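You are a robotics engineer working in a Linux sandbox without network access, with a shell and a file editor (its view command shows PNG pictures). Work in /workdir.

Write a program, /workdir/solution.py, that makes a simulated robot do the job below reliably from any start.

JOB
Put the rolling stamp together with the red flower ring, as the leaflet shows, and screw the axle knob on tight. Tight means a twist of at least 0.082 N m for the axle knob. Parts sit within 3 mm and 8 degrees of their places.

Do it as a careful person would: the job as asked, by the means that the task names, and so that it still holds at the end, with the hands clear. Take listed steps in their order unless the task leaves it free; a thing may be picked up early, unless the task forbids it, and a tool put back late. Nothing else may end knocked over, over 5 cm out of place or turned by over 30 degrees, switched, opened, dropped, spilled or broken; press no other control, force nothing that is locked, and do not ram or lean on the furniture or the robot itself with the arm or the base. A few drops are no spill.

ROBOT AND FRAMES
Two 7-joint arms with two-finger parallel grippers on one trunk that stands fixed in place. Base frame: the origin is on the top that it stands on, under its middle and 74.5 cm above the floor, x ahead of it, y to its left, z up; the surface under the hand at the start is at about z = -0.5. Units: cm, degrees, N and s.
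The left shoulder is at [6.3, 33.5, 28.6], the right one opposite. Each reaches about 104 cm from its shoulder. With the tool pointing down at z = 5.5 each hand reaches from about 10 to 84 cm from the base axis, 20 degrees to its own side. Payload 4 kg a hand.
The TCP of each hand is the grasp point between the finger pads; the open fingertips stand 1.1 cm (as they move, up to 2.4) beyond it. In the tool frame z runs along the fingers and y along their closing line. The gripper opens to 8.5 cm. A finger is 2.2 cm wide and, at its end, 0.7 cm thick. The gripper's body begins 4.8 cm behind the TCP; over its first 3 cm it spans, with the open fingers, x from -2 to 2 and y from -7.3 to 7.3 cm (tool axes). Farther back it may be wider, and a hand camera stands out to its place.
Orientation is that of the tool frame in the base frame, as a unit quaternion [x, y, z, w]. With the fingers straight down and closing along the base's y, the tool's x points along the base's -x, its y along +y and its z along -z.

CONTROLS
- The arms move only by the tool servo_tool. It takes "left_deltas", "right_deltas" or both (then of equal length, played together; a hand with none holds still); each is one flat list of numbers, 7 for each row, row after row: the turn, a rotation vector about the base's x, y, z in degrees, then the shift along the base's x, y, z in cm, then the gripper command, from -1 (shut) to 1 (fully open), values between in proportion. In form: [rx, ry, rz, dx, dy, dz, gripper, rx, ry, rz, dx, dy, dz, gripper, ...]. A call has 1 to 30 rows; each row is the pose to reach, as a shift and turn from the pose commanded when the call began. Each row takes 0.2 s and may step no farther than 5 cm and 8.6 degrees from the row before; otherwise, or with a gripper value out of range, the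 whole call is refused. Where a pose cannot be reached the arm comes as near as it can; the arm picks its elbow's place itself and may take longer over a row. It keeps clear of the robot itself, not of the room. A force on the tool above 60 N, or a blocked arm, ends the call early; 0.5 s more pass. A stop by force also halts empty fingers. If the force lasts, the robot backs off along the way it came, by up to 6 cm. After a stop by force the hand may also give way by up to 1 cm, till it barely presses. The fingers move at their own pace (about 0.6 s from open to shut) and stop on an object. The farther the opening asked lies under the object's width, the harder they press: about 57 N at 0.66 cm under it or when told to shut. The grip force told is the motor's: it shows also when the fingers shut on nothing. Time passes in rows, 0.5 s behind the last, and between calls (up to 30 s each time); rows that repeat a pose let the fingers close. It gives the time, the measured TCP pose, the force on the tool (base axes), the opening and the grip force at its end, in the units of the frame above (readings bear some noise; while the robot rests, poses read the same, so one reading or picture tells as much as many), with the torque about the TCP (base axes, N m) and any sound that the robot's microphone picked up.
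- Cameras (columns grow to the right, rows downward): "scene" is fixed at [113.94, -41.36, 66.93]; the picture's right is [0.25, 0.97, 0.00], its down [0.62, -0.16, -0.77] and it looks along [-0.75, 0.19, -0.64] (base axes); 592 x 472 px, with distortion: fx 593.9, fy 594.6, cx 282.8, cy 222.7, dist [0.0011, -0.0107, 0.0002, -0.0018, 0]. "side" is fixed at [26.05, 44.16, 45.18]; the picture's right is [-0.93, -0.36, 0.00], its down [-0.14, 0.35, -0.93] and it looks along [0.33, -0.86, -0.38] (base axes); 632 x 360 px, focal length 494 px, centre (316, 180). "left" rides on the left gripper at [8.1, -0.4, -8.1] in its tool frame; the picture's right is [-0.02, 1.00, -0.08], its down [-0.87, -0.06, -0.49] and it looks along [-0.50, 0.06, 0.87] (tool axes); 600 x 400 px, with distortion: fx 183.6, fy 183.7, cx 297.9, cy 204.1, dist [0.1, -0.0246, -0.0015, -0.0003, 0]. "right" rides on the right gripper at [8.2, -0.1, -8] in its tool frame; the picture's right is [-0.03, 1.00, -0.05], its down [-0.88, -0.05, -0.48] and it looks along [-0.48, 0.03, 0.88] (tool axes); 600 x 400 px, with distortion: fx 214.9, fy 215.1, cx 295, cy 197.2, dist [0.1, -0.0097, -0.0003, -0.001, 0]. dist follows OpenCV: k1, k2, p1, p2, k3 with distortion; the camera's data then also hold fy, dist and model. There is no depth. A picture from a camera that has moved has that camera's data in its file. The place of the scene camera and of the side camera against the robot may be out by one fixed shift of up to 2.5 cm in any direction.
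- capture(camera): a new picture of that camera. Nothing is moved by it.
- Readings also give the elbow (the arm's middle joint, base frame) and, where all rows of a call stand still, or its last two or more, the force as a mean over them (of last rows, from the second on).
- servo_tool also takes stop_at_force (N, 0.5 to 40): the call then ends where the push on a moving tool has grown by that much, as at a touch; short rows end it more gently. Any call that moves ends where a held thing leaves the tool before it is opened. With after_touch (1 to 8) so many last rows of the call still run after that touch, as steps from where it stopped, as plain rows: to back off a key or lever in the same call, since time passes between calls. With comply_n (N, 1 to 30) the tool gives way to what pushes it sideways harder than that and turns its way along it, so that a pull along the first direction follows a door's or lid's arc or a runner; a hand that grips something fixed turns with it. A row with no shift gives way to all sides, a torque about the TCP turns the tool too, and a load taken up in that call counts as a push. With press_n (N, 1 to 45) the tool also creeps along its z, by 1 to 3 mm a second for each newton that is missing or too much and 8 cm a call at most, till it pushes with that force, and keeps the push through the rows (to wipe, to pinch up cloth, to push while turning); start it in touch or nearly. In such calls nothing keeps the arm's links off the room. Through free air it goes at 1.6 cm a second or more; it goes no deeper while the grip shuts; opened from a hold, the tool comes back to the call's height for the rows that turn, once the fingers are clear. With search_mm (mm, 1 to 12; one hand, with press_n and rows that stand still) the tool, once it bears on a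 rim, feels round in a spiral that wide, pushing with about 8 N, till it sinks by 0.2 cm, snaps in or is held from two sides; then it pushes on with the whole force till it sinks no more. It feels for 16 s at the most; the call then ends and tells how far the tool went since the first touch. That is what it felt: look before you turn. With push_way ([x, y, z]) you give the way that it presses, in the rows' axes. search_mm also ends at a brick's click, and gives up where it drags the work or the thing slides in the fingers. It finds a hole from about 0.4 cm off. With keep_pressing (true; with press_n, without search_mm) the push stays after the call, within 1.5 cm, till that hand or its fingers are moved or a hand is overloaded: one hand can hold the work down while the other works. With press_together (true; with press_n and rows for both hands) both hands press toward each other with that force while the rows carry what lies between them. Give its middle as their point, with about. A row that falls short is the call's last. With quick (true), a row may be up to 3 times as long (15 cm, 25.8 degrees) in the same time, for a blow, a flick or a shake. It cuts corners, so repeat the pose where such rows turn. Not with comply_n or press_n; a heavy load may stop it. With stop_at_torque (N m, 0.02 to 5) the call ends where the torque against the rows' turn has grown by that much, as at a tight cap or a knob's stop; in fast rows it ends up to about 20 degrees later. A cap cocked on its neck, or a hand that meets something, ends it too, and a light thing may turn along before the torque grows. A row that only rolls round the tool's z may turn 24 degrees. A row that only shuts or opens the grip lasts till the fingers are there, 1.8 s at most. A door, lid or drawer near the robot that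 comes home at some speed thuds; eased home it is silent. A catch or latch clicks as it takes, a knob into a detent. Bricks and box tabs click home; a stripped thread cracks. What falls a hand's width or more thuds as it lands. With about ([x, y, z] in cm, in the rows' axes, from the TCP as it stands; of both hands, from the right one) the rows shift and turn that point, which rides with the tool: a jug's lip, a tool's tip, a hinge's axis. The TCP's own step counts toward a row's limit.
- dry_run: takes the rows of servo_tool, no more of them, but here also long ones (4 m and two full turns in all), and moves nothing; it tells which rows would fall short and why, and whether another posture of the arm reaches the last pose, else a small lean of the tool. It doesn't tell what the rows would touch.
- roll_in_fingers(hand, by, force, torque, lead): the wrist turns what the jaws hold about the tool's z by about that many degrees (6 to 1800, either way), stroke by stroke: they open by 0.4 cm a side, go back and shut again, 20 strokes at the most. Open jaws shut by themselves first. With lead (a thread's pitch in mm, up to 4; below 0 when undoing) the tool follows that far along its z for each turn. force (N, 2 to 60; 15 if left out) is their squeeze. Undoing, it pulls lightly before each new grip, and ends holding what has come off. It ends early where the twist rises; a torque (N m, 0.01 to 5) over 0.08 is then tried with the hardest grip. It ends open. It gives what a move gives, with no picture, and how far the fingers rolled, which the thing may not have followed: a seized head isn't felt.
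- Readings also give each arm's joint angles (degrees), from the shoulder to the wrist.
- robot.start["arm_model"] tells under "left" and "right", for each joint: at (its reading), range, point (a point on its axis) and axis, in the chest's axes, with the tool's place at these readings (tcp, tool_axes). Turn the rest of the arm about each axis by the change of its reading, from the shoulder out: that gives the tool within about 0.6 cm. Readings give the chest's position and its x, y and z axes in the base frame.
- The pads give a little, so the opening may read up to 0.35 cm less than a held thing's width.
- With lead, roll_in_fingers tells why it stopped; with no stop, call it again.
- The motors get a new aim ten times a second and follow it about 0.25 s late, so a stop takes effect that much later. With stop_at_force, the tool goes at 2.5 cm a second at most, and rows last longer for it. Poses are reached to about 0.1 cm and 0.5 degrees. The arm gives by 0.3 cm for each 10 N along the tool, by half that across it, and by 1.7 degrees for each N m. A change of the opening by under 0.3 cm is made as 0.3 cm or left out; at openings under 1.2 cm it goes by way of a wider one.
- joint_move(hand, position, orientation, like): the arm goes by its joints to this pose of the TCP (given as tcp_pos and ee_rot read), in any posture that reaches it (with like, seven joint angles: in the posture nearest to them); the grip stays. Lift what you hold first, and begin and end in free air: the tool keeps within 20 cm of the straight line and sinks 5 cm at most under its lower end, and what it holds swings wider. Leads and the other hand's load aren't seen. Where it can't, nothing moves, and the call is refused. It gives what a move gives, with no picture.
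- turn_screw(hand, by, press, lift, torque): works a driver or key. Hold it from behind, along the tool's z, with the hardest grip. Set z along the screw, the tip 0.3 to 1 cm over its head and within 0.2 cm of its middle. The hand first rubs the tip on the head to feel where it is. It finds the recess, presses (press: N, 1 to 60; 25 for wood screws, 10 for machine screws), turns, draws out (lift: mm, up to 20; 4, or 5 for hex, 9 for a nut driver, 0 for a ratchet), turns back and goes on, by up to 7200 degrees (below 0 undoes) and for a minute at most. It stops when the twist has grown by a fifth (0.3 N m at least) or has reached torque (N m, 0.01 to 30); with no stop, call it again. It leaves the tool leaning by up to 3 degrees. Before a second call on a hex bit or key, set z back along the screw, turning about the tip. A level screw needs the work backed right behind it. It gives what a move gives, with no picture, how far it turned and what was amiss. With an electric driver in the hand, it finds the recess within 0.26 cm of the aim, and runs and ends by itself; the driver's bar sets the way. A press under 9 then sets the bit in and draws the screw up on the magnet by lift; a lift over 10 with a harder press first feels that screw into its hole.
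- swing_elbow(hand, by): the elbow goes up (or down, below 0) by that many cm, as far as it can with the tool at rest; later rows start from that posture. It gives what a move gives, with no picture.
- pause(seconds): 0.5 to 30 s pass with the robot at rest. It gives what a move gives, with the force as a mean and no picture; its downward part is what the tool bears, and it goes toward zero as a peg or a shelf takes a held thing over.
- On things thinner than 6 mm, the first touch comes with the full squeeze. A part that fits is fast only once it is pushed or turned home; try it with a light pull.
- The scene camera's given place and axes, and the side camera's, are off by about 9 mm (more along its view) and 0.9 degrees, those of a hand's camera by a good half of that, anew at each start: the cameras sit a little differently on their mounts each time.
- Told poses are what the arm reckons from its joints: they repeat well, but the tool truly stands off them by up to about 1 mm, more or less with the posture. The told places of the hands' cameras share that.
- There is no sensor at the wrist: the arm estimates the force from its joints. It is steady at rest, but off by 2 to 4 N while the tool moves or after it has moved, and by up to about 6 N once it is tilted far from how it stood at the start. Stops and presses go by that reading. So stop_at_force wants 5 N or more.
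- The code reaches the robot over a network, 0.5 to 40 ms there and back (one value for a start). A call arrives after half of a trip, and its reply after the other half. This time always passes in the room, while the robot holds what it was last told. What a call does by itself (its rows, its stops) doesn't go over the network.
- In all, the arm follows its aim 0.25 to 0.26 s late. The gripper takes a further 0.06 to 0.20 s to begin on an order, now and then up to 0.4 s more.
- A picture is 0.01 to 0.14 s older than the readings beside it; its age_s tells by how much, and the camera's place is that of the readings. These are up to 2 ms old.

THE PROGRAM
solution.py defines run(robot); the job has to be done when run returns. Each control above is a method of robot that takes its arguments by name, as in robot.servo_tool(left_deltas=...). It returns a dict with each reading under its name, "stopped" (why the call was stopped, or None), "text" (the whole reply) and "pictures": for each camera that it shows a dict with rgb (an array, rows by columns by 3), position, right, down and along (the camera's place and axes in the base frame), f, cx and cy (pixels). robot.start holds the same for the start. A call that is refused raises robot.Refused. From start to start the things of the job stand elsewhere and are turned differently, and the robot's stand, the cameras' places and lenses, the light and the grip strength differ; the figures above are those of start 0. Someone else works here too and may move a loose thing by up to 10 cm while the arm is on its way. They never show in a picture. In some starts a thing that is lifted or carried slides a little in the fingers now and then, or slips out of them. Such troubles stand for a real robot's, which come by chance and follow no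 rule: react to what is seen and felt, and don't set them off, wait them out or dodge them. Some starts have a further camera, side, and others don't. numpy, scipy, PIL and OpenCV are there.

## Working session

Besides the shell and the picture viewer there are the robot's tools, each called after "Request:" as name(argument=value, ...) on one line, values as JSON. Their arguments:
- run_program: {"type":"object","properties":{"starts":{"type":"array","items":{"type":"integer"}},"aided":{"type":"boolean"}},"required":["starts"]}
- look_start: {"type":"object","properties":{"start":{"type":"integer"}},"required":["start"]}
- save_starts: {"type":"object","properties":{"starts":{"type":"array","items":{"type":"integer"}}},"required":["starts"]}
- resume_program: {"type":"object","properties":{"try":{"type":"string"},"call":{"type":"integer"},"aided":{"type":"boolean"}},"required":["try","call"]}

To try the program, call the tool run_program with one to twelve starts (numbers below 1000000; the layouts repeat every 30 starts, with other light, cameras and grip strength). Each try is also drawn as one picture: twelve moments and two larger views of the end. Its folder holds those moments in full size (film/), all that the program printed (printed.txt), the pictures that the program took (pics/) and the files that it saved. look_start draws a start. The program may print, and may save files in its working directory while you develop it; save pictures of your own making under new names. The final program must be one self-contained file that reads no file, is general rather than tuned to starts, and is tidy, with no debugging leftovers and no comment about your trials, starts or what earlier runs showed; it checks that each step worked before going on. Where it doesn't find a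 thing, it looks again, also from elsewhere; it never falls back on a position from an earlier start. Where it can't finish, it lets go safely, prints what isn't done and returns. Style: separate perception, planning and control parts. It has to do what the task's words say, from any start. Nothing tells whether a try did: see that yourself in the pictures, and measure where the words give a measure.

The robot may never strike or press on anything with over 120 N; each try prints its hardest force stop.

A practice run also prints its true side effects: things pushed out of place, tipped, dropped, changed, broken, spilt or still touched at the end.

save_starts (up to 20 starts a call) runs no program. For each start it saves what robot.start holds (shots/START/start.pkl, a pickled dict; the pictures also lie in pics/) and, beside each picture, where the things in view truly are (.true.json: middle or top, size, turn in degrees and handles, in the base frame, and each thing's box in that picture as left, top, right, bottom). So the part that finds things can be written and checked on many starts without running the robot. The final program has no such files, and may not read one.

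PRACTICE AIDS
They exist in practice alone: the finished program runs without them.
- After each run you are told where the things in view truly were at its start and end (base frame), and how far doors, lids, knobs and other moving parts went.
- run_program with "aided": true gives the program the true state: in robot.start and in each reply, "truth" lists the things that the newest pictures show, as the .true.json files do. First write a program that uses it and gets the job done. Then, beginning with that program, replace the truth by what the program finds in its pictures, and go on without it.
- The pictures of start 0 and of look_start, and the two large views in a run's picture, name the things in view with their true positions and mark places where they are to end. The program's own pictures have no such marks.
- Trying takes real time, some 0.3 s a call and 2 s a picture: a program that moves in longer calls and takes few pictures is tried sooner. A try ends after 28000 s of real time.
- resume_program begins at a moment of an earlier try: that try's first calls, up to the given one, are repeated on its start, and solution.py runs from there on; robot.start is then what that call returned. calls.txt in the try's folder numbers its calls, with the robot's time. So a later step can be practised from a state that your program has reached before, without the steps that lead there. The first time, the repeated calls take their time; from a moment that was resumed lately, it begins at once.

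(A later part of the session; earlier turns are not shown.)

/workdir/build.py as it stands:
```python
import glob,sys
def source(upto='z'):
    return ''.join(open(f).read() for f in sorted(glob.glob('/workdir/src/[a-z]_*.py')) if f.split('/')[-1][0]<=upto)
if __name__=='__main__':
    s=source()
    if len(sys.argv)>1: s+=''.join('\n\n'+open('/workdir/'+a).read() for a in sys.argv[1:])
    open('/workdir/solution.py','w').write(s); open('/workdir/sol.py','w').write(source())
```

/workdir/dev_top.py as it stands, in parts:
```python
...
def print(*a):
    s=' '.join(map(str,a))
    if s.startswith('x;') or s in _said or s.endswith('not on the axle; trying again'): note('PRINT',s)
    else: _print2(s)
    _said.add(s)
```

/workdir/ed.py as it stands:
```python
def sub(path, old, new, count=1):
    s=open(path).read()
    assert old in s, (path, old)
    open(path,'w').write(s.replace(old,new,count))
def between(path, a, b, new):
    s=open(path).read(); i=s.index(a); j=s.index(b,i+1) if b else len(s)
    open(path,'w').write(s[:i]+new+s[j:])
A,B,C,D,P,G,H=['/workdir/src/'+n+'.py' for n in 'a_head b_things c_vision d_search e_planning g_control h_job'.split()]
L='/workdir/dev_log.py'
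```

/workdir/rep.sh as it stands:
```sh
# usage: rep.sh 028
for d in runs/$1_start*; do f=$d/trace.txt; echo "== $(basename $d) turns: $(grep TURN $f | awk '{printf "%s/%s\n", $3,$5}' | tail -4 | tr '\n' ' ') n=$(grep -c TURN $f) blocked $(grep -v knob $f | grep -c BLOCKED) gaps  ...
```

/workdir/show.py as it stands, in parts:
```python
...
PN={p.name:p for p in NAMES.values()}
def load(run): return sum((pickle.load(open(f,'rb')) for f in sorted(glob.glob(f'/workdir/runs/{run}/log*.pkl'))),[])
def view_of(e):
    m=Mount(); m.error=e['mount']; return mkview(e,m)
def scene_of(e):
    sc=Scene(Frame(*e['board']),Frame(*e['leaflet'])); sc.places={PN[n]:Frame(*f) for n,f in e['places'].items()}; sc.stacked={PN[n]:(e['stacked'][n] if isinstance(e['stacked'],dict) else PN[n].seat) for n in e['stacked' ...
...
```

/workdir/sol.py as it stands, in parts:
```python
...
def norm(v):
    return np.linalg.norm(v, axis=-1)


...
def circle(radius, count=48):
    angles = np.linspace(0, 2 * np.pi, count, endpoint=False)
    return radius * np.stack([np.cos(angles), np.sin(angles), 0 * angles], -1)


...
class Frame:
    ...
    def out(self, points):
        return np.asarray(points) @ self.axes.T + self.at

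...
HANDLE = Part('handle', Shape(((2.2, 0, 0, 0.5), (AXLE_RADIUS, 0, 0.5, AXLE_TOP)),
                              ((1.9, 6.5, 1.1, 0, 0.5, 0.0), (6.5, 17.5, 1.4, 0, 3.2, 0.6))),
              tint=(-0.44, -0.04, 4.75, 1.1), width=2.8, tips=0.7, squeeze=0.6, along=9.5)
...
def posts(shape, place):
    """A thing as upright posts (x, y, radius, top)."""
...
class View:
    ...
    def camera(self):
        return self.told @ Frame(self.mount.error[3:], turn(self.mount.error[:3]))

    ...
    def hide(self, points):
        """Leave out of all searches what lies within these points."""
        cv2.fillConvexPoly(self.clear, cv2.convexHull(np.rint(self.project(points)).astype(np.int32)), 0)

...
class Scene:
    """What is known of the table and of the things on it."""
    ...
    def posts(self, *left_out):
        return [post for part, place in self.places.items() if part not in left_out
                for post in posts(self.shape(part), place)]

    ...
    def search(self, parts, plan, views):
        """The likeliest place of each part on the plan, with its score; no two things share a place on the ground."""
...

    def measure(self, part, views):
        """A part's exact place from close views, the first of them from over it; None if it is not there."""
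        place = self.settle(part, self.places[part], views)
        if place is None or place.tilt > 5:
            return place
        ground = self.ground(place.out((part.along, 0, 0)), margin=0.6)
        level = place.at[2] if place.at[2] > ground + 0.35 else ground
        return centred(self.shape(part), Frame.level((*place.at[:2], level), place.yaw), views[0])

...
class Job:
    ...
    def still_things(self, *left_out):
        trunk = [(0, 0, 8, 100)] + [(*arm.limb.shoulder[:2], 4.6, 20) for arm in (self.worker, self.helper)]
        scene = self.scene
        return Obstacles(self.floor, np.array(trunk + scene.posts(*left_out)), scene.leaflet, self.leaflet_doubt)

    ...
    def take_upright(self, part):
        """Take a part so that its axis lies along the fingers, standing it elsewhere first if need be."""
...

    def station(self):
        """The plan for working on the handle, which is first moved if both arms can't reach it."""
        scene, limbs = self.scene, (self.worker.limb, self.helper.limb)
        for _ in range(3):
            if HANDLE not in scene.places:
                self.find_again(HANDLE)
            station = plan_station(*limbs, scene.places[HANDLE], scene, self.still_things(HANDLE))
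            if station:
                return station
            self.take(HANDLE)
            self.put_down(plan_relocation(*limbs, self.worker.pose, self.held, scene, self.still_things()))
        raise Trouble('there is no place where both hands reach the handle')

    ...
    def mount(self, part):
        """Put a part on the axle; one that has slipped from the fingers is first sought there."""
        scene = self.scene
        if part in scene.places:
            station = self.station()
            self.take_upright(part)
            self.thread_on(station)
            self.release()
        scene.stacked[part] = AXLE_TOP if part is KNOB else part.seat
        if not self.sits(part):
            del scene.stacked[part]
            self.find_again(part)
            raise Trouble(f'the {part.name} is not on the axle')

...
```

```bash
cd /workdir && cp -r src src_044 && cat > e.py <<'EOF'
from ed import *
sub(H, '''    def station(self):
        """The plan for working on the handle, which is first moved if both arms can't reach it."""''',
'''    def station(self, *left_out):
        """The plan for working on the handle, which is first moved if both arms can't reach it."""''')
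sub(H, "scene, self.still_things(HANDLE))", "scene, self.still_things(HANDLE, *left_out))")
sub(H, '''            station = self.station()
            self.take_upright(part)''', '''            station = self.station(part)
            self.take_upright(part)''')
sub(D, '''    def measure(self, part, views):
        """A part's exact place from close views, the first of them from over it; None if it is not there."""
''', '''    def hide_nearer(self, part, view):
        """Leave out of a view the things that may cover some of a part."""
        eye = view.camera.at[:2]
        for x, y, radius, top in self.posts(part):
            if norm(eye - (x, y)) < norm(eye - self.places[part].at[:2]):
                view.hide(np.vstack([circle(radius, 12) + (x, y, z) for z in (self.board.at[2], top)]))

    def measure(self, part, views):
        """A part's exact place from close views, the first of them from over it; None if it is not there."""
        if part is not HANDLE:
            self.hide_nearer(part, views[-1])
''')
EOF
python e.py && python build.py dev_log.py && cat t44.py devlib.py show.py | head -150
```

```text
from show import *
# replay each first local search of find_again
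for d in sorted(glob.glob('runs/%s_*'%sys.argv[2]))[int(sys.argv[1])::2]:
    L=load(d[5:]); done=set()
    for i,e in enumerate(L):
        if 'find_again' in e['stack'] and 'find_again' not in L[i-1]['stack'] and 'mount' in e['stack']:
            sc=scene_of(e); part=ASSEMBLY_ORDER[len(sc.stacked)]
            if part in done: continue
            done.add(part); E=[x for x in L[i:i+3] if 'find_again' in x['stack']]; V=[view_of(x) for x in E]
            T={}
            for x in E: T.update(x['truth'])
            n=[k for k,p in NAMES.items() if p is part][0]
            if n not in T: print(d[5:],n,'unseen'); continue
            c=vec(*T[n]['centre']); last=Frame.level((*L[i-1]['r'][e['h']+'_tcp_pos'][:2],sc.board.at[2])); out=[]
            for h in (0,3):
                sc=scene_of(e); r=sc.refind([part],Plan(last.shifted(h*UP),(16,16),0.15),V)
                out.append(len(r) and ((sc.places[part].out(part.shape.height/2*UP)-c).round(1).tolist(),round(sc.places[part].tilt)))
            print(d[9:],n,T[n]['tilt'],'%.1f'%(T[n]['foot_top_z'][0]-sc.board.at[2]),'d %.0f'%abs(c-last.at)[:2].max(),*out,flush=True)
import numpy as np, pickle
from scipy.spatial.transform import Rotation as Rot
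def down(yaw, tilt=0):
    return Rot.from_euler('z', yaw, degrees=True)*Rot.from_euler('y', -tilt, degrees=True)*Rot.from_quat([1,0,0,0])
class Dev:
    def __init__(s, robot, h):
        s.robot=robot; s.h=h; s.r=robot.start; s.log=[]; s.sync(); s.g=1.0
        s.truth={t['name']:t for t in robot.start.get('truth',[])}
    def sync(s):
        s.p=np.array(s.r[s.h+'_tcp_pos']); s.R=Rot.from_quat(s.r[s.h+'_ee_rot'])
    def upd(s,r):
        for t in r.get('truth',[]): s.truth[t['name']]=t
    def show(s,tag=''):
        r=s.r;h=s.h
        print(tag,'t',r['clock'],'p',r[h+'_tcp_pos'],'F',r[h+'_force'],'T',r[h+'_torque'],'w',r[h+'_gripper_width'],r[h+'_gripper_force'],'q',r[h+'_joint angles'],r['stopped'])
    def extra(s):
        std=('clock','left_','right_','chest','left joints','right joints')
        print('   ',[l for l in s.r['text'].split('\n') if not l.startswith(std)])
    def move(s,p=None,R=None,g=None,step=4,rstep=8,hold=0,**kw):
        p=s.p if p is None else np.array(p,float); R=s.R if R is None else R
        if g is not None: s.g=g
        rv=(R*s.R.inv()).as_rotvec(degrees=True); d=p-s.p
        n=int(max(np.linalg.norm(rv)/rstep,np.linalg.norm(d)/step))+1
        rows=[]
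        for i in list(range(1,n+1))+[n]*hold: rows+=[*(rv*i/n),*(d*i/n),s.g]
        s.r=s.robot.servo_tool(**{s.h+'_deltas':[float(x) for x in rows]},**kw); s.upd(s.r)
        s.p,s.R=p,R
        if s.r['stopped'] or 'press_n' in kw or np.linalg.norm(np.array(s.r[s.h+'_tcp_pos'])-p)>0.5: s.sync(); s.show('resync'); s.extra()
        return s.r
    def jump(s,p,R,like=(0,20,0,90,0,70,0)):
        s.r=s.robot.joint_move(hand=s.h,position=[float(x) for x in p],orientation=list(R.as_quat()),like=list(like)); s.upd(s.r)
        s.p,s.R=np.array(p,float),R
    def snap(s,tag,cam=None):
        cam=cam or s.h
        r=s.robot.capture(camera=cam); s.upd(r)
        e=dict(tag=tag,pic=r['pictures'][cam],r={k:v for k,v in s.r.items() if k not in('pictures','truth')},truth=dict(s.truth),h=s.h,cmd=(s.p.copy(),s.R.as_quat()))
        s.log.append(e); return e
    def save(s): pickle.dump(s.log,open('log.pkl','wb'))
    def axle(s):
        t=s.truth['roller handle']; a=np.radians(t['yaw'])
        return np.array(t['centre'][:2])-7.65*np.array([np.cos(a),np.sin(a)])
import sys
from dbg import *
PN={p.name:p for p in NAMES.values()}
def load(run): return sum((pickle.load(open(f,'rb')) for f in sorted(glob.glob(f'/workdir/runs/{run}/log*.pkl'))),[])
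def view_of(e):
    m=Mount(); m.error=e['mount']; return mkview(e,m)
def scene_of(e):
    sc=Scene(Frame(*e['board']),Frame(*e['leaflet'])); sc.places={PN[n]:Frame(*f) for n,f in e['places'].items()}; sc.stacked={PN[n]:(e['stacked'][n] if isinstance(e['stacked'],dict) else PN[n].seat) for n in e['stacked']}; return sc
def annotate(e,k=1.5):
    v=view_of(e); im=np.asarray(e['pic']['rgb'],np.uint8)[...,::-1].copy(); im=(255*(im/255.)**0.8).astype(np.uint8); im=cv2.resize(im,None,fx=k,fy=k,interpolation=cv2.INTER_CUBIC)
    if e['board']:
        sc=scene_of(e); B=[(sc.shape(p),f) for p,f in sc.places.items()]
        if e['part']: B.append((PN[e['part']].shape,v.tool@Frame(*e['held'])))
        for sh,f in B:
            p,_=Outline.of(sh,f,v).seen(f,v)
            for q in ((p+0.5)*k-0.5)[::2]: cv2.circle(im,(int(q[0]*4),int(q[1]*4)),3,(0,255,0),-1,cv2.LINE_AA,2)
    return im
if __name__=='__main__':
    L=load(sys.argv[1]); a,b=int(sys.argv[2]),int(sys.argv[3]); E=[e for e in L if a<=e['n']<=b]
    cols=2 if len(E)<=4 else 3
    mont([annotate(e) for e in E],'v/a.png',cols,900 if cols==2 else 660,[f"{e['n']} {e['stack'][-2:]}" for e in E])
```

```bash
cd /workdir && export OMP_NUM_THREADS=1 && cat > t45.py <<'EOF'
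from show import *
# replay each measure with and without hiding nearer things
hn=Scene.hide_nearer
for run in sys.argv[2:]:
  for d in sorted(glob.glob('runs/%s*'%run))[int(sys.argv[1])::2]:
    L=load(d[5:]); tr=open(d+'/trace.txt').read().split('\n'); byn={e['n']:i for i,e in enumerate(L)}; worst=0; n=0
    for k,l in enumerate(tr):
        if l.startswith('   measure'):
            name=[p for p in PN if l[11:].startswith(p)][0]; part=PN[name]
            if part is HANDLE: continue
            i=byn[int(tr[k-1].split()[0])]; E=L[i-1:i+1]; out=[]
            for f in (lambda *a:None,hn):
                Scene.hide_nearer=f; sc=scene_of(E[-1]); out.append(sc.measure(part,[view_of(e) for e in E]))
            n+=1
            if (out[0] is None)!=(out[1] is None): print(d,E[-1]['n'],name,[o and (o.at.round(2),round(o.tilt)) for o in out])
            elif out[0]:
                dd=norm(out[0].at-out[1].at); worst=max(worst,dd)
                if dd>0.05: print(d,E[-1]['n'],name,[o and (o.at.round(2),round(o.tilt)) for o in out],l)
    print(d,n,'worst %.3f'%worst,flush=True)
EOF
(python t45.py 0 044 040 039 > o0.txt 2>&1 & python t45.py 1 044 040 039 > o1.txt 2>&1; wait); cat o0.txt o1.txt
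```

```text
runs/044_start100 156 drum [(array([ 35.22, -18.76,   0.27]), 11), None]
runs/044_start100 15 worst 0.012
runs/044_start102 3 worst 0.000
runs/044_start112 53 spacer [None, (array([ 69.2 , -31.48,   0.21]), 24)]
runs/044_start112 64 spacer [None, (array([ 69.24, -31.48,   0.17]), 23)]
runs/044_start112 75 spacer [None, (array([ 69.21, -31.45,   0.16]), 23)]
runs/044_start112 86 spacer [None, (array([ 69.21, -31.47,   0.23]), 23)]
runs/044_start112 97 spacer [None, (array([ 69.19, -31.48,   0.19]), 23)]
runs/044_start112 109 spacer [None, (array([ 69.2 , -31.49,   0.22]), 23)]
runs/044_start112 120 spacer [None, (array([ 69.22, -31.47,   0.18]), 23)]
runs/044_start112 131 spacer [None, (array([ 69.15, -31.48,   0.19]), 23)]
runs/044_start112 142 spacer [None, (array([ 69.19, -31.46,   0.23]), 23)]
runs/044_start112 153 spacer [None, (array([ 69.22, -31.46,   0.2 ]), 23)]
runs/044_start112 165 spacer [None, (array([ 69.17, -31.47,   0.23]), 23)]
runs/044_start112 176 spacer [None, (array([ 69.19, -31.48,   0.19]), 23)]
runs/044_start112 187 spacer [None, (array([ 69.22, -31.45,   0.2 ]), 24)]
runs/044_start112 198 spacer [None, (array([ 69.2 , -31.49,   0.19]), 23)]
runs/044_start112 209 spacer [None, (array([ 69.21, -31.49,   0.19]), 23)]
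runs/044_start112 221 spacer [None, (array([ 69.2 , -31.46,   0.17]), 24)]
runs/044_start112 232 spacer [None, (array([ 69.21, -31.5 ,   0.24]), 23)]
runs/044_start112 243 spacer [None, (array([ 69.19, -31.45,   0.23]), 24)]
runs/044_start112 254 spacer [None, (array([ 69.2 , -31.46,   0.27]), 24)]
runs/044_start112 265 spacer [None, (array([ 69.21, -31.46,   0.25]), 24)]
runs/044_start112 277 spacer [None, (array([ 69.21, -31.49,   0.2 ]), 24)]
runs/044_start112 288 spacer [None, (array([ 69.2 , -31.47,   0.22]), 23)]
runs/044_start112 299 spacer [None, (array([ 69.2 , -31.48,   0.19]), 23)]
runs/044_start112 310 spacer [None, (array([ 69.2, -31.5,   0.2]), 23)]
runs/044_start112 321 spacer [None, (array([ 69.21, -31.45,   0.23]), 24)]
runs/044_start112 333 spacer [None, (array([ 69.2 , -31.49,   0.19]), 22)]
runs/044_start112 344 spacer [None, (array([ 69.21, -31.47,   0.24]), 23)]
runs/044_start112 355 spacer [None, (array([ 69.22, -31.47,   0.28]), 23)]
runs/044_start112 366 spacer [None, (array([ 69.19, -31.47,   0.21]), 23)]
runs/044_start112 377 spacer [None, (array([ 69.21, -31.48,   0.22]), 23)]
runs/044_start112 31 worst 0.000
runs/040_start145 7 worst 0.000
runs/040_start147 6 worst 0.000
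runs/040_start149 6 worst 0.000
runs/040_start151 9 worst 0.000
runs/040_start153 8 worst 0.000
runs/040_start155 6 worst 0.000
runs/039_start122 10 worst 0.000
runs/039_start137 7 worst 0.000
runs/039_start139 6 worst 0.000
runs/039_start141 6 worst 0.000
runs/039_start143 7 worst 0.000
runs/039_start6 6 worst 0.000
runs/044_start101 16 worst 0.000
runs/044_start107 6 worst 0.003
runs/044_start153 52 spacer [(array([41.51, 57.2 ,  0.28]), 0), (array([41.51, 57.2 ,  0.36]), 0)]    measure spacer (array([41.51, 57.2 ,  0.28]), 0, array([ 0.01,  0.  , -0.12]))
runs/044_start153 7 worst 0.076
runs/040_start146 7 worst 0.000
runs/040_start148 8 worst 0.000
runs/040_start150 7 worst 0.000
runs/040_start152 7 worst 0.000
runs/040_start154 7 worst 0.000
runs/040_start157 7 worst 0.000
runs/039_start135 7 worst 0.000
runs/039_start138 5 worst 0.000
runs/039_start140 8 worst 0.000
runs/039_start142 6 worst 0.000
runs/039_start144 5 worst 0.000
runs/039_start78 5 worst 0.000
```

Request:
run_program(starts=[158,159,160,161,162,163,164,165,166,167,168,153], aided=true)

```text
start 158: the program ran to its end; ended at 540 s after 277 calls; force stops 0; side effects: none; picture: runs/045_start158/film.png
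truly, at the start (base frame, cm): roller handle middle [79.3, -29.4, 3.5], turned 153.0 degrees; spacer middle [45.9, -32.3, 0.7], turned 49.0 degrees; roller drum middle [74.0, -42.5, 1.7], turned 10.0 degrees; flower ring middle [56.3, -11.2, 1.5], turned 159.0 degrees; side disc middle [49.6, -21.4, 0.8], turned -139.0 degrees; axle knob middle [34.3, -10.4, 0.8], turned 91.0 degrees; rolling stamp leaflet middle [41.3, -51.4, 12.8], turned 134.0 degrees; dot ring middle [63.8, -41.3, 1.5], turned 142.0 degrees; project board middle [54.8, -25.2, -0.2], turned 142.0 degrees
truly, at the end (base frame, cm): roller handle middle [66.6, -28.3, 3.5], turned 152.0 degrees; spacer middle [73.4, -31.9, 1.2], turned 73.0 degrees; roller drum middle [73.4, -31.9, 3.2], turned 37.0 degrees; flower ring middle [73.5, -31.9, 3.4], turned 163.0 degrees; side disc middle [73.4, -31.9, 5.4], turned -128.0 degrees; axle knob middle [73.4, -31.9, 6.7], turned 71.0 degrees; rolling stamp leaflet middle [41.3, -51.4, 12.8], turned 134.0 degrees; dot ring middle [63.8, -41.2, 1.5], turned 142.0 degrees; project board middle [54.9, -25.2, -0.2], turned 142.0 degrees
The stamp is put together and its axle knob is tight.
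calls 277 pics 47 clock 540.3 real 1193

start 159: the program ran to its end; ended at 500 s after 260 calls; force stops 0; side effects: none; picture: runs/045_start159/film.png
truly, at the start (base frame, cm): roller handle middle [51.2, 24.1, 3.7], turned -147.0 degrees; spacer middle [65.7, 26.5, 0.9], turned 113.0 degrees; roller drum middle [71.4, 36.0, 1.9], turned -125.0 degrees; flower ring middle [34.1, 29.6, 1.7], turned 38.0 degrees; side disc middle [54.1, 10.7, 1.0], turned 56.0 degrees; axle knob middle [51.0, 32.9, 1.0], turned 131.0 degrees; rolling stamp leaflet middle [53.8, -4.9, 13.0], turned -174.0 degrees; project board middle [54.3, 22.2, 0.0], turned -172.0 degrees
truly, at the end (base frame, cm): roller handle middle [51.3, 23.7, 3.7], turned -147.0 degrees; spacer middle [57.8, 27.9, 1.4], turned 97.0 degrees; roller drum middle [57.8, 27.8, 3.4], turned -148.0 degrees; flower ring middle [57.8, 27.8, 3.6], turned 70.0 degrees; side disc middle [57.8, 27.8, 5.6], turned 60.0 degrees; axle knob middle [57.8, 27.9, 6.9], turned 117.0 degrees; rolling stamp leaflet middle [53.8, -4.9, 13.0], turned -174.0 degrees; project board middle [54.4, 22.2, 0.0], turned -172.0 degrees
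The stamp is put together and its axle knob is tight.
calls 260 pics 47 clock 499.6 real 1119

start 160: the program ran to its end; ended at 501 s after 256 calls; force stops 0; side effects: none; picture: runs/045_start160/film.png
truly, at the start (base frame, cm): roller handle middle [46.0, -15.2, 3.3], turned 22.0 degrees; spacer middle [65.6, -30.7, 0.5], turned 28.0 degrees; roller drum middle [65.1, -20.9, 1.5], turned -79.0 degrees; flower ring middle [45.2, -34.1, 1.3], turned -94.0 degrees; side disc middle [30.6, -22.3, 0.6], turned 168.0 degrees; axle knob middle [71.1, -37.7, 0.6], turned 122.0 degrees; rolling stamp leaflet middle [32.3, -48.9, 12.6], turned 133.0 degrees; dot ring middle [62.1, -43.5, 1.3], turned 140.0 degrees; project board middle [53.5, -27.2, -0.4], turned 140.0 degrees
truly, at the end (base frame, cm): roller handle middle [44.2, -15.1, 3.3], turned 36.0 degrees; spacer middle [38.0, -19.6, 1.0], turned -8.0 degrees; roller drum middle [38.0, -19.6, 3.0], turned -131.0 degrees; flower ring middle [38.0, -19.6, 3.2], turned -132.0 degrees; side disc middle [38.0, -19.6, 5.2], turned 171.0 degrees; axle knob middle [38.0, -19.6, 6.5], turned 96.0 degrees; rolling stamp leaflet middle [32.3, -48.9, 12.6], turned 133.0 degrees; dot ring middle [62.1, -43.5, 1.3], turned 140.0 degrees; project board middle [53.5, -27.2, -0.4], turned 140.0 degrees
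The stamp is put together and its axle knob is tight.
calls 256 pics 46 clock 501.3 real 1077

start 161: the program ran to its end; ended at 550 s after 292 calls; force stops 0; side effects: none; picture: runs/045_start161/film.png
truly, at the start (base frame, cm): roller handle middle [60.6, -5.8, 3.8], turned -132.0 degrees; spacer middle [85.8, -18.7, 1.0], turned 36.0 degrees; roller drum middle [67.1, -22.1, 2.0], turned 153.0 degrees; flower ring middle [48.5, 2.5, 1.8], turned 110.0 degrees; side disc middle [43.6, -3.9, 1.1], turned -137.0 degrees; axle knob middle [82.8, -16.2, 1.1], turned -141.0 degrees; rolling stamp leaflet middle [41.8, -40.7, 13.0], turned 150.0 degrees; project board middle [66.0, -18.7, 0.1], turned 142.0 degrees; dot ring middle [75.1, -34.7, 1.8], turned 142.0 degrees
truly, at the end (base frame, cm): roller handle middle [57.7, -8.4, 3.8], turned -162.0 degrees; spacer middle [65.0, -6.1, 1.5], turned 101.0 degrees; roller drum middle [65.0, -6.1, 3.5], turned -147.0 degrees; flower ring middle [64.9, -6.0, 3.7], turned 138.0 degrees; side disc middle [65.0, -6.0, 5.7], turned -104.0 degrees; axle knob middle [64.9, -6.1, 7.0], turned -144.0 degrees; rolling stamp leaflet middle [41.8, -40.7, 13.0], turned 150.0 degrees; project board middle [66.0, -18.7, 0.1], turned 142.0 degrees
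The stamp is put together and its axle knob is tight.
calls 292 pics 52 clock 550.2 real 1151

start 162: the program ran to its end; ended at 557 s after 296 calls; force stops 0; side effects: none; picture: runs/045_start162/film.png
truly, at the start (base frame, cm): roller handle middle [44.2, 20.8, 3.9], turned -114.0 degrees; spacer middle [53.3, 25.0, 1.1], turned 77.0 degrees; roller drum middle [64.9, 29.6, 2.1], turned -15.0 degrees; flower ring middle [17.0, 21.9, 1.9], turned 84.0 degrees; side disc middle [35.0, 9.3, 1.2], turned 93.0 degrees; axle knob middle [26.7, 29.5, 1.2], turned -75.0 degrees; rolling stamp leaflet middle [36.4, -12.8, 13.1], turned -169.0 degrees; project board middle [41.6, 18.3, 0.2], turned 178.0 degrees; dot ring middle [58.3, 10.7, 1.9], turned 178.0 degrees
truly, at the end (base frame, cm): roller handle middle [44.5, 20.3, 3.9], turned -112.0 degrees; spacer middle [47.3, 27.4, 1.6], turned 99.0 degrees; roller drum middle [47.3, 27.4, 3.6], turned -4.0 degrees; flower ring middle [47.3, 27.3, 3.8], turned 131.0 degrees; side disc middle [47.3, 27.4, 5.8], turned 143.0 degrees; axle knob middle [47.3, 27.4, 7.1], turned -58.0 degrees; rolling stamp leaflet middle [36.4, -12.8, 13.1], turned -169.0 degrees; project board middle [41.6, 18.3, 0.2], turned 178.0 degrees
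The stamp is put together and its axle knob is tight.
calls 296 pics 52 clock 557.1 real 1247

start 163: the program ran to its end; ended at 546 s after 280 calls; force stops 0; side effects: none; picture: runs/045_start163/film.png
truly, at the start (base frame, cm): roller handle middle [25.4, 51.2, 3.9], turned -147.0 degrees; spacer middle [60.8, 63.4, 1.0], turned -123.0 degrees; roller drum middle [32.5, 41.1, 2.1], turned -97.0 degrees; flower ring middle [43.1, 34.8, 1.9], turned -48.0 degrees; side disc middle [22.3, 40.2, 1.1], turned 91.0 degrees; axle knob middle [32.3, 29.9, 1.2], turned -4.0 degrees; project board middle [40.3, 46.0, 0.2], turned -153.0 degrees; dot ring middle [58.6, 47.6, 1.9], turned -153.0 degrees; rolling stamp leaflet middle [55.5, 15.4, 13.1], turned -150.0 degrees
truly, at the end (base frame, cm): roller handle middle [45.5, 51.3, 3.9], turned -118.0 degrees; spacer middle [49.1, 58.1, 1.5], turned -137.0 degrees; roller drum middle [49.1, 58.1, 3.6], turned -57.0 degrees; flower ring middle [49.2, 58.1, 3.8], turned -39.0 degrees; side disc middle [49.1, 58.1, 5.7], turned 83.0 degrees; axle knob middle [49.1, 58.1, 7.1], turned 80.0 degrees; project board middle [40.3, 46.1, 0.2], turned -153.0 degrees; dot ring middle [58.6, 47.6, 1.9], turned -153.0 degrees; rolling stamp leaflet middle [55.5, 15.4, 13.1], turned -150.0 degrees
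The stamp is put together and its axle knob is tight.
calls 280 pics 49 clock 546.1 real 1220

start 164: the program ran to its end; ended at 541 s after 287 calls; force stops 0; side effects: none; picture: runs/045_start164/film.png
truly, at the start (base frame, cm): roller handle middle [36.9, 45.1, 3.4], turned -91.0 degrees; spacer middle [52.8, 45.3, 0.6], turned 149.0 degrees; roller drum middle [43.6, 31.0, 1.6], turned -137.0 degrees; flower ring middle [60.4, 62.0, 1.4], turned 113.0 degrees; side disc middle [27.7, 21.0, 0.7], turned 88.0 degrees; axle knob middle [21.8, 27.8, 0.7], turned -90.0 degrees; rolling stamp leaflet middle [54.9, 10.7, 12.7], turned -137.0 degrees; project board middle [43.4, 43.7, -0.3], turned -143.0 degrees; dot ring middle [61.2, 48.3, 1.4], turned -143.0 degrees
truly, at the end (base frame, cm): roller handle middle [35.7, 39.7, 3.4], turned -91.0 degrees; spacer middle [35.8, 47.4, 1.1], turned 175.0 degrees; roller drum middle [35.8, 47.3, 3.1], turned -94.0 degrees; flower ring middle [35.8, 47.4, 3.3], turned 124.0 degrees; side disc middle [35.8, 47.3, 5.3], turned 130.0 degrees; axle knob middle [35.9, 47.4, 6.6], turned -29.0 degrees; project board middle [43.3, 43.7, -0.3], turned -143.0 degrees; dot ring middle [61.1, 48.3, 1.4], turned -143.0 degrees; rolling stamp leaflet middle [54.9, 10.7, 12.7], turned -137.0 degrees
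the left hand did not arrive (stopped in row 13 (left hand): the held thing left the tool; the commanded pose is now the measured one); trying again
the side disc is not on the axle; trying again
The stamp is put together and its axle knob is tight.
calls 287 pics 54 clock 540.7 real 1192

start 165: the program ran to its end; ended at 586 s after 320 calls; force stops 0; side effects: none; picture: runs/045_start165/film.png
truly, at the start (base frame, cm): roller handle middle [64.0, 12.9, 4.0], turned 17.0 degrees; spacer middle [84.8, 15.1, 1.2], turned -123.0 degrees; roller drum middle [50.4, 29.7, 2.2], turned -48.0 degrees; flower ring middle [61.1, 22.5, 2.0], turned 142.0 degrees; side disc middle [45.9, 11.0, 1.3], turned 125.0 degrees; axle knob middle [53.7, 4.7, 1.3], turned -167.0 degrees; rolling stamp leaflet middle [60.4, -10.5, 13.2], turned -179.0 degrees; project board middle [62.4, 16.6, 0.3], turned 178.0 degrees
truly, at the end (base frame, cm): roller handle middle [48.6, 18.5, 4.0], turned -47.0 degrees; spacer middle [43.5, 24.2, 1.7], turned -135.0 degrees; roller drum middle [43.4, 24.2, 3.7], turned -19.0 degrees; flower ring middle [43.4, 24.2, 3.9], turned 172.0 degrees; side disc middle [43.5, 24.1, 5.9], turned 174.0 degrees; axle knob middle [43.5, 24.1, 7.2], turned -111.0 degrees; rolling stamp leaflet middle [60.4, -10.5, 13.2], turned -179.0 degrees; project board middle [62.4, 16.6, 0.3], turned 178.0 degrees
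the left hand did not arrive (stopped in row 4 (left hand): the held thing left the tool; the commanded pose is now the measured one); trying again
the left hand did not arrive (stopped in row 5 (left hand): the held thing left the tool; the commanded pose is now the measured one); trying again
the spacer is not on the axle; trying again
The stamp is put together and its axle knob is tight.
calls 320 pics 67 clock 585.8 real 1142

start 166: the program ran to its end; ended at 554 s after 292 calls; force stops 0; side effects: none; picture: runs/045_start166/film.png
truly, at the start (base frame, cm): roller handle middle [77.0, -20.3, 3.8], turned 134.0 degrees; spacer middle [66.8, -25.4, 0.9], turned -44.0 degrees; roller drum middle [58.8, -3.9, 2.0], turned -84.0 degrees; flower ring middle [60.3, -27.8, 1.8], turned -109.0 degrees; side disc middle [42.7, 6.8, 0.9], turned -179.0 degrees; axle knob middle [58.1, -19.6, 1.1], turned 18.0 degrees; rolling stamp leaflet middle [49.1, -44.8, 13.0], turned 149.0 degrees; project board middle [61.5, -17.0, 0.1], turned 152.0 degrees; dot ring middle [73.1, -31.3, 1.8], turned 152.0 degrees
truly, at the end (base frame, cm): roller handle middle [60.6, -14.1, 3.8], turned 163.0 degrees; spacer middle [67.9, -16.3, 1.4], turned -12.0 degrees; roller drum middle [67.9, -16.2, 3.5], turned -73.0 degrees; flower ring middle [67.9, -16.2, 3.7], turned -75.0 degrees; side disc middle [67.9, -16.3, 5.6], turned -111.0 degrees; axle knob middle [67.9, -16.2, 7.0], turned 32.0 degrees; rolling stamp leaflet middle [49.1, -44.8, 13.0], turned 149.0 degrees; project board middle [61.5, -17.0, 0.1], turned 151.0 degrees
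The stamp is put together and its axle knob is tight.
calls 292 pics 54 clock 554.0 real 1230

start 167: the program ran to its end; ended at 584 s after 325 calls; force stops 0; side effects: none; picture: runs/045_start167/film.png
truly, at the start (base frame, cm): roller handle middle [44.8, 29.8, 3.7], turned -102.0 degrees; spacer middle [91.7, 44.4, 0.9], turned -67.0 degrees; roller drum middle [47.8, 12.6, 1.9], turned 21.0 degrees; flower ring middle [69.4, 28.4, 1.7], turned -138.0 degrees; side disc middle [60.1, 41.0, 1.0], turned -129.0 degrees; axle knob middle [70.7, 41.8, 1.0], turned -39.0 degrees; rolling stamp leaflet middle [64.3, 0.0, 13.0], turned -167.0 degrees
truly, at the end (base frame, cm): roller handle middle [45.8, 29.4, 3.7], turned -95.0 degrees; spacer middle [46.5, 37.0, 1.4], turned -54.0 degrees; roller drum middle [46.5, 37.0, 3.4], turned 76.0 degrees; flower ring middle [46.5, 36.9, 3.6], turned -114.0 degrees; side disc middle [46.5, 37.0, 5.6], turned -120.0 degrees; axle knob middle [46.5, 37.0, 6.9], turned -12.0 degrees; rolling stamp leaflet middle [64.3, 0.0, 13.0], turned -167.0 degrees
the left hand did not arrive (stopped in row 5 (left hand): the held thing left the tool; the commanded pose is now the measured one); trying again
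the axle knob has slid in the fingers; trying again
The stamp is put together and its axle knob is tight.
calls 325 pics 64 clock 583.6 real 1173

start 168: the program ran to its end; ended at 526 s after 266 calls; force stops 0; side effects: none; picture: runs/045_start168/film.png
truly, at the start (base frame, cm): roller handle middle [50.1, 29.5, 4.0], turned -4.0 degrees; spacer middle [50.9, 8.9, 1.1], turned 154.0 degrees; roller drum middle [72.5, 25.0, 2.2], turned -122.0 degrees; flower ring middle [29.9, 20.9, 1.9], turned -74.0 degrees; side disc middle [35.0, 28.5, 1.2], turned 22.0 degrees; axle knob middle [58.4, 17.0, 1.3], turned -89.0 degrees; rolling stamp leaflet middle [54.1, -10.9, 13.2], turned -176.0 degrees; project board middle [47.7, 17.0, 0.3], turned -177.0 degrees; dot ring middle [65.1, 11.0, 1.9], turned -177.0 degrees
truly, at the end (base frame, cm): roller handle middle [39.9, 20.1, 4.0], turned -125.0 degrees; spacer middle [44.3, 26.3, 1.6], turned -174.0 degrees; roller drum middle [44.3, 26.3, 3.7], turned -109.0 degrees; flower ring middle [44.4, 26.4, 3.8], turned 2.0 degrees; side disc middle [44.3, 26.4, 5.8], turned 81.0 degrees; axle knob middle [44.3, 26.3, 7.2], turned -68.0 degrees; rolling stamp leaflet middle [54.1, -10.9, 13.2], turned -176.0 degrees; project board middle [47.7, 17.0, 0.3], turned -177.0 degrees
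The stamp is put together and its axle knob is tight.
calls 266 pics 46 clock 526.3 real 1195

start 153: the program ran to its end; ended at 555 s after 305 calls; force stops 0; side effects: none; picture: runs/045_start153/film.png
truly, at the start (base frame, cm): roller handle middle [40.8, 49.2, 3.2], turned -108.0 degrees; spacer middle [52.5, 39.4, 0.4], turned 163.0 degrees; roller drum middle [53.2, 59.1, 1.4], turned 58.0 degrees; flower ring middle [16.4, 38.3, 1.2], turned -14.0 degrees; side disc middle [28.0, 31.7, 0.5], turned 61.0 degrees; axle knob middle [19.2, 45.8, 0.5], turned 59.0 degrees; project board middle [42.4, 47.7, -0.5], turned -151.0 degrees; dot ring middle [60.7, 49.7, 1.2], turned -151.0 degrees; rolling stamp leaflet middle [63.0, 23.2, 12.4], turned -147.0 degrees
truly, at the end (base frame, cm): roller handle middle [34.9, 44.7, 3.2], turned -114.0 degrees; spacer middle [38.0, 51.6, 0.9], turned 169.0 degrees; roller drum middle [38.0, 51.6, 2.9], turned 44.0 degrees; flower ring middle [38.0, 51.6, 3.1], turned -20.0 degrees; side disc middle [38.0, 51.6, 5.1], turned 62.0 degrees; axle knob middle [38.0, 51.7, 6.4], turned 48.0 degrees; project board middle [42.4, 47.7, -0.5], turned -151.0 degrees; dot ring middle [60.7, 49.7, 1.2], turned -151.0 degrees; rolling stamp leaflet middle [63.0, 23.2, 12.4], turned -147.0 degrees
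the handle has been moved; trying again
The stamp is put together and its axle knob is tight.
calls 305 pics 57 clock 555.4 real 1134
```

```bash
cd /workdir && bash rep.sh 045; awk 'length>120 {print FILENAME": "FNR}' src/*.py; python -m pyflakes sol.py 2>&1 | head; python - <<'EOF'
import ast,re
s=open('/workdir/sol.py').read(); t=ast.parse(s)
names=[n.name for n in ast.walk(t) if isinstance(n,(ast.FunctionDef,ast.ClassDef))]
for n in t.body:
    if isinstance(n,ast.Assign):
        names+=[x.id for tg in n.targets for x in ast.walk(tg) if isinstance(x,ast.Name)]
print('used once:',[n for n in set(names) if len(re.findall(r'\b'+n+r'\b',s))<2])
print([l for l in s.split('\n') if re.search(r'truth|open\(|pickle|start ?\d|trial|debug',l)])
EOF
grep -B7 -A1 "TURN twist 1" runs/045_start158/trace.txt | tail -24 | cut -c1-200
```

```text
== 045_start153 turns: 0/5.97 0/5.92 1/5.89 1/5.89  n=16 blocked 0 gaps 0.00 0.00 0.02 -0.02 -0.01 0.00  minelbow 51.3 lifts 2 0
== 045_start158 turns: 0/6.00 0/5.95 1/5.91 1/5.90  n=16 blocked 2 gaps -0.01 0.02 0.02 -0.01 -0.03 -0.00  minelbow 42.8 lifts 7 0
== 045_start159 turns: 0/5.97 0/5.92 1/5.90 1/5.90  n=16 blocked 1 gaps -0.02 -0.03 0.01 -0.02 -0.03 -0.00  minelbow 46.01 lifts 4 0
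== 045_start160 turns: 0/5.97 0/5.92 1/5.90 1/5.90  n=16 blocked 0 gaps 0.00 0.00 0.04 0.00 0.00 -0.00  minelbow 44.7 lifts 1 0
== 045_start161 turns: 0/5.97 0/5.92 1/5.90 1/5.90  n=16 blocked 0 gaps 0.05 0.05 0.09 0.05 0.03 0.04  minelbow 40.91 lifts 13 0
== 045_start162 turns: 0/5.92 0/5.87 1/5.85 1/5.85  n=17 blocked 0 gaps 0.09 0.08 0.09 0.09 0.08 0.13  minelbow 52.82 lifts 2 0
== 045_start163 turns: 0/5.92 0/5.87 1/5.86 1/5.86  n=17 blocked 0 gaps -0.01 -0.02 0.02 -0.01 -0.03 0.01  minelbow 44.69 lifts 5 0
== 045_start164 turns: 0/5.97 0/5.92 1/5.90 1/5.90  n=16 blocked 0 gaps 0.02 0.01 0.05 -0.74 0.01 0.03 0.01  minelbow 49.71 lifts 2 0
== 045_start165 turns: 0/5.97 0/5.92 1/5.89 1/5.89  n=16 blocked 0 gaps -0.02 -0.02 0.03 -0.02 -0.02 -0.04  minelbow 41.5 lifts 2 0
== 045_start166 turns: 0/5.97 0/5.92 1/5.89 1/5.89  n=16 blocked 0 gaps 0.02 0.02 0.06 0.01 0.02 0.03  minelbow 44.21 lifts 16 0
== 045_start167 turns: 0/5.97 0/5.91 1/5.90 1/5.90  n=18 blocked 0 gaps -0.05 -0.02 -0.02 -0.03 -0.07 -0.05  minelbow 39.9 lifts 1 0
== 045_start168 turns: 0/5.92 0/5.87 1/5.85 1/5.85  n=17 blocked 0 gaps 0.02 -0.02 0.02 -0.02 -0.02 0.03  minelbow 46.39 lifts 2 0
python3.13: No module named pyflakes
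used once: ['__add__', '__matmul__']
[]
233 r t 458.4 ['screw_home', 'turn_knob'] [73.58, -31.68, 8.99] F [-0.5, 0.1, -1.0] T 0.1 el 47.6 w 2.77 17.9 stopped in row 8 (right hand): the torque grew by the amount asked; th 
234 r t 459.5 ['turn_knob', 'set_jaws'] [73.58, -31.67, 8.99] F [-0.8, 0.4, -1.1] T 0.1 el 47.6 w 3.8 0.1  
   TURN twist 1 height 6.06
235 r t 460.4 ['screw_home', 'rise'] [73.55, -31.68, 10.53] F [-0.1, -0.7, -2.5] T 0.05 el 48.19 w 3.8 0.3  
--
248 r t 488.2 ['turn_knob', 'set_jaws'] [73.54, -31.74, 8.91] F [-0.8, -1.2, -0.6] T -0.12 el 47.39 w 3.8 0.1  
   TURN twist 0 height 5.95
249 r t 491.8 ['screw_home', 'turn_knob'] [73.53, -31.77, 8.82] F [-0.1, 1.5, -1.2] T -0.01 el 43.49 w 3.8 0.1  
250 r t 493.4 ['turn_knob', 'lift_elbow'] [73.53, -31.73, 8.9] F [0.6, 1.8, -0.1] T -0.19 el 46.71 w 3.8 0.0  
251 r t 494.7 ['close_on', 'set_jaws'] [73.52, -31.72, 8.9] F [0.5, 2.2, 0.2] T -0.17 el 46.71 w 2.77 18.0  
252 r t 500.6 ['screw_home', 'turn_knob'] [73.5, -31.78, 8.86] F [-0.3, -0.9, 0.0] T 0.14 el 47.9 w 2.77 17.6 stopped in row 17 (right hand): the torque grew by the amount asked; t 
253 r t 501.7 ['turn_knob', 'set_jaws'] [73.5, -31.78, 8.86] F [-0.9, -0.7, 0.1] T 0.16 el 47.9 w 3.8 0.6  
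   TURN twist 1 height 5.91
254 r t 502.6 ['screw_home', 'rise'] [73.49, -31.8, 10.37] F [0.3, -1.1, -1.2] T -0.06 el 48.49 w 3.8 0.0  
--
   axle (array([ 73.47, -31.82,   0.2 ]), np.float64(152.6), array([0.01, 0.07, 0.  ]))
258 r t 508.9 ['reach_knob', 'travel'] [73.42, -31.88, 11.29] F [-0.9, 0.5, -1.7] T 0.1 el 48.3 w 3.8 0.0  
259 r t 511.0 ['screw_home', 'reach_knob'] [73.47, -31.83, 8.75] F [-1.6, 0.9, -0.4] T 0.08 el 47.39 w 3.8 0.1  
260 r t 512.1 ['screw_home', 'turn_knob'] [73.51, -31.85, 8.79] F [-1.5, 0.9, -0.3] T 0.08 el 47.39 w 3.8 0.0  
261 r t 513.4 ['close_on', 'set_jaws'] [73.48, -31.83, 8.79] F [-2.6, 1.0, 0.4] T 0.05 el 47.39 w 2.77 34.9  
262 r t 515.0 ['screw_home', 'turn_knob'] [73.47, -31.9, 8.78] F [0.3, -2.2, -0.8] T 0.11 el 47.71 w 2.74 33.1 stopped in row 5 (right hand): the torque grew by the amount asked; th 
263 r t 516.1 ['turn_knob', 'set_jaws'] [73.47, -31.9, 8.77] F [0.2, -1.7, -0.8] T 0.1 el 47.71 w 3.84 0.0  
   TURN twist 1 height 5.90
264 r t 517.2 ['tighten_knob', 'rise'] [73.51, -31.9, 10.29] F [-1.2, -0.4, -2.7] T -0.05 el 48.18 w 3.84 0.1  
```

View /workdir/runs/045_start165/film.png

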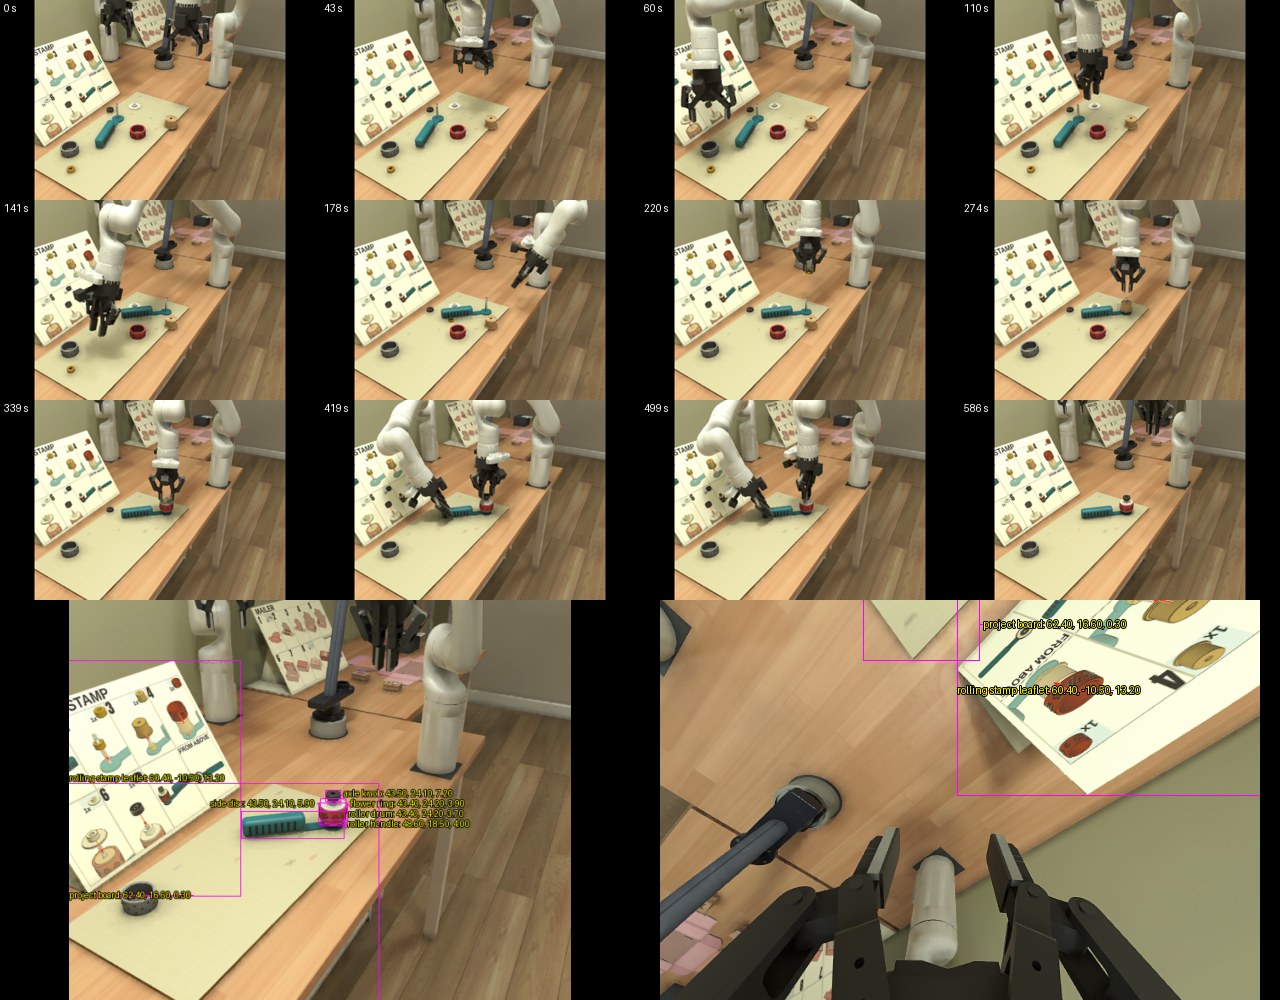

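```bash
cd /workdir && cat dev_twist.py; grep -l "TW\|twist test" runs/*/printed.txt runs/*/trace.txt 2>/dev/null | head; for d in runs/045_*; do echo $d; grep -B3 "TURN twist 1" $d/trace.txt | grep -v close_on | grep -v '^--' | sed -E 's/.*\] (F .*)/\1/' | cut -c1-110 | paste - - - | sed -E 's/F \[[^]]*\]//g; s/el [0-9.]+//g; s/\((left|right) hand\)//' ; done
```

```text
def run(robot):
    a=Arm(robot,'left'); a.opening=3.8
    h=a.pose.heading; 
    # Pose(heading) from tool yaw
    base=a.pose
    print(base, a.tool.axes.round(2), base.frame.axes.round(2))
    for name,by,step,settle,squeeze in (('7/1row/s1',7,8,1,0.5),('7/1row/s0',7,8,0,0.5),('6/6rows/s0',6,1,0,0.5),('4/8rows/s0',4,0.5,0,0.5),('3/1row/s0',3,8,0,0.5),('15/2rows/s0',15,8,0,0.5)):
        res=[]
        for k in range(6):
            a.go(base,settle=1)
            a.set_jaws(KNOB.width-squeeze); t0=a.twist
            a.follow(straight(base,replace(base,heading=base.heading-by),turn_step=step),settle=settle,stop_at_torque=0.4)
            t1=a.twist; s='S' if a.reading['stopped'] else ''; y1=a.tool.yaw
            a.set_jaws(3.8); t2=a.twist
            res.append('%.2f%s(%.2f,%.2f)'%(t1-t2,s,t1-t0,wrap(y1-a.tool.yaw)))
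        print(name,' '.join(res))
runs/045_start153
 T 0.09  w 2.76 18.1 stopped in row 11 : the torque grew by the amount as	 T 0.03  w 3.79 0.1  	   TURN twist 1 height 5.89
 T 0.15  w 2.76 38.7 stopped in row 2 : the torque grew by the amount asked	 T -0.1  w 3.84 0.0  	   TURN twist 1 height 5.89
runs/045_start158
 T 0.1  w 2.77 17.9 stopped in row 8 : the torque grew by the amount ask	 T 0.1  w 3.8 0.1  	   TURN twist 1 height 6.06
 T 0.14  w 2.77 17.6 stopped in row 17 : the torque grew by the amount a	 T 0.16  w 3.8 0.6  	   TURN twist 1 height 5.91
 T 0.11  w 2.74 33.1 stopped in row 5 : the torque grew by the amount a	 T 0.1  w 3.84 0.0  	   TURN twist 1 height 5.90
runs/045_start159
 T -0.06  w 2.82 19.9 stopped in row 10 : the torque grew by the amount as	 T -0.03  w 3.81 0.1  	   TURN twist 1 height 5.90
 T -0.1  w 2.75 36.4 stopped in row 3 : the torque grew by the amount asked	 T 0.09  w 3.78 0.1  	   TURN twist 1 height 5.90
runs/045_start160
 T -0.14  w 2.79 28.8 stopped in row 9 : the torque grew by the amount 	 T -0.07  w 3.81 0.1  	   TURN twist 1 height 5.90
 T 0.03  w 2.79 43.6 stopped in row 3 : the torque grew by the amount a	 T 0.07  w 3.77 0.0  	   TURN twist 1 height 5.90
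runs/045_start161
 T 0.1  w 2.81 23.4 stopped in row 10 : the torque grew by the amount as	 T 0.16  w 3.8 0.1  	   TURN twist 1 height 5.90
 T 0.02  w 2.81 35.6 stopped in row 3 : the torque grew by the amount as	 T 0.0  w 3.76 0.0  	   TURN twist 1 height 5.90
runs/045_start162
 T 0.08  w 2.76 20.6  	 T -0.22  w 3.8 0.1  	   TURN twist 1 height 6.13
 T -0.09  w 2.76 20.6  	 T -0.3  w 3.76 0.1  	   TURN twist 1 height 6.08
 T -0.02  w 2.8 20.5  	 T -0.22  w 3.8 0.0  	   TURN twist 1 height 5.85
 T 0.18  w 2.76 20.4  	 T -0.08  w 3.8 0.0  	   TURN twist 1 height 5.85
runs/045_start163
 T 0.01  w 2.8 24.5 stopped in row 4 : the torque grew by the amount ask	 T 0.12  w 3.79 0.0  	   TURN twist 1 height 5.86
 T -0.09  w 2.76 41.7 stopped in row 4 : the torque grew by the amount 	 T 0.02  w 3.84 0.0  	   TURN twist 1 height 5.86
runs/045_start164
 T -0.28  w 2.76 20.3 stopped in row 9 : the torque grew by the amount ask	 T -0.13  w 3.79 0.1  	   TURN twist 1 height 5.90
 T -0.06  w 2.8 33.3 stopped in row 3 : the torque grew by the amount asked	 T -0.05  w 3.79 0.1  	   TURN twist 1 height 5.90
runs/045_start165
 T -0.02  w 2.76 18.9 stopped in row 11 : the torque grew by the amount ask	 T -0.02  w 3.8 0.1  	   TURN twist 1 height 5.89
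 T -0.13  w 2.76 39.3 stopped in row 3 : the torque grew by the amount as	 T 0.03  w 3.85 0.0  	   TURN twist 1 height 5.89
runs/045_start166
 T 0.23  w 2.8 18.2 stopped in row 13 : the torque grew by the amount ask	 T 0.21  w 3.81 0.1  	   TURN twist 1 height 5.89
 T 0.1  w 2.8 23.0 stopped in row 3 : the torque grew by the amount aske	 T 0.06  w 3.81 0.1  	   TURN twist 1 height 5.89
runs/045_start167
 T -0.08  w 2.8 25.0 stopped in row 11 : the torque grew by the amount a	 T -0.06  w 3.81 0.4  	   TURN twist 1 height 6.47
 T -0.11  w 2.8 24.7 stopped in row 8 : the torque grew by the amount as	 T -0.1  w 3.81 0.1  	   TURN twist 1 height 6.13
 T -0.06  w 2.77 24.6 stopped in row 5 : the torque grew by the amount a	 T -0.05  w 3.75 0.0  	   TURN twist 1 height 6.12
 T -0.2  w 2.72 20.7 stopped in row 7 : the torque grew by the amount ask	 T -0.2  w 3.84 0.3  	   TURN twist 1 height 5.90
 T 0.02  w 2.77 49.7 stopped in row 3 : the torque grew by the amount as	 T 0.0  w 3.84 0.1  	   TURN twist 1 height 5.90
runs/045_start168
 T 0.48  w 2.74 16.8  	 T 0.21  w 3.85 0.0  	   TURN twist 1 height 5.85
 T 0.39  w 2.74 18.0  	 T 0.16  w 3.85 0.0  	   TURN twist 1 height 5.85
```

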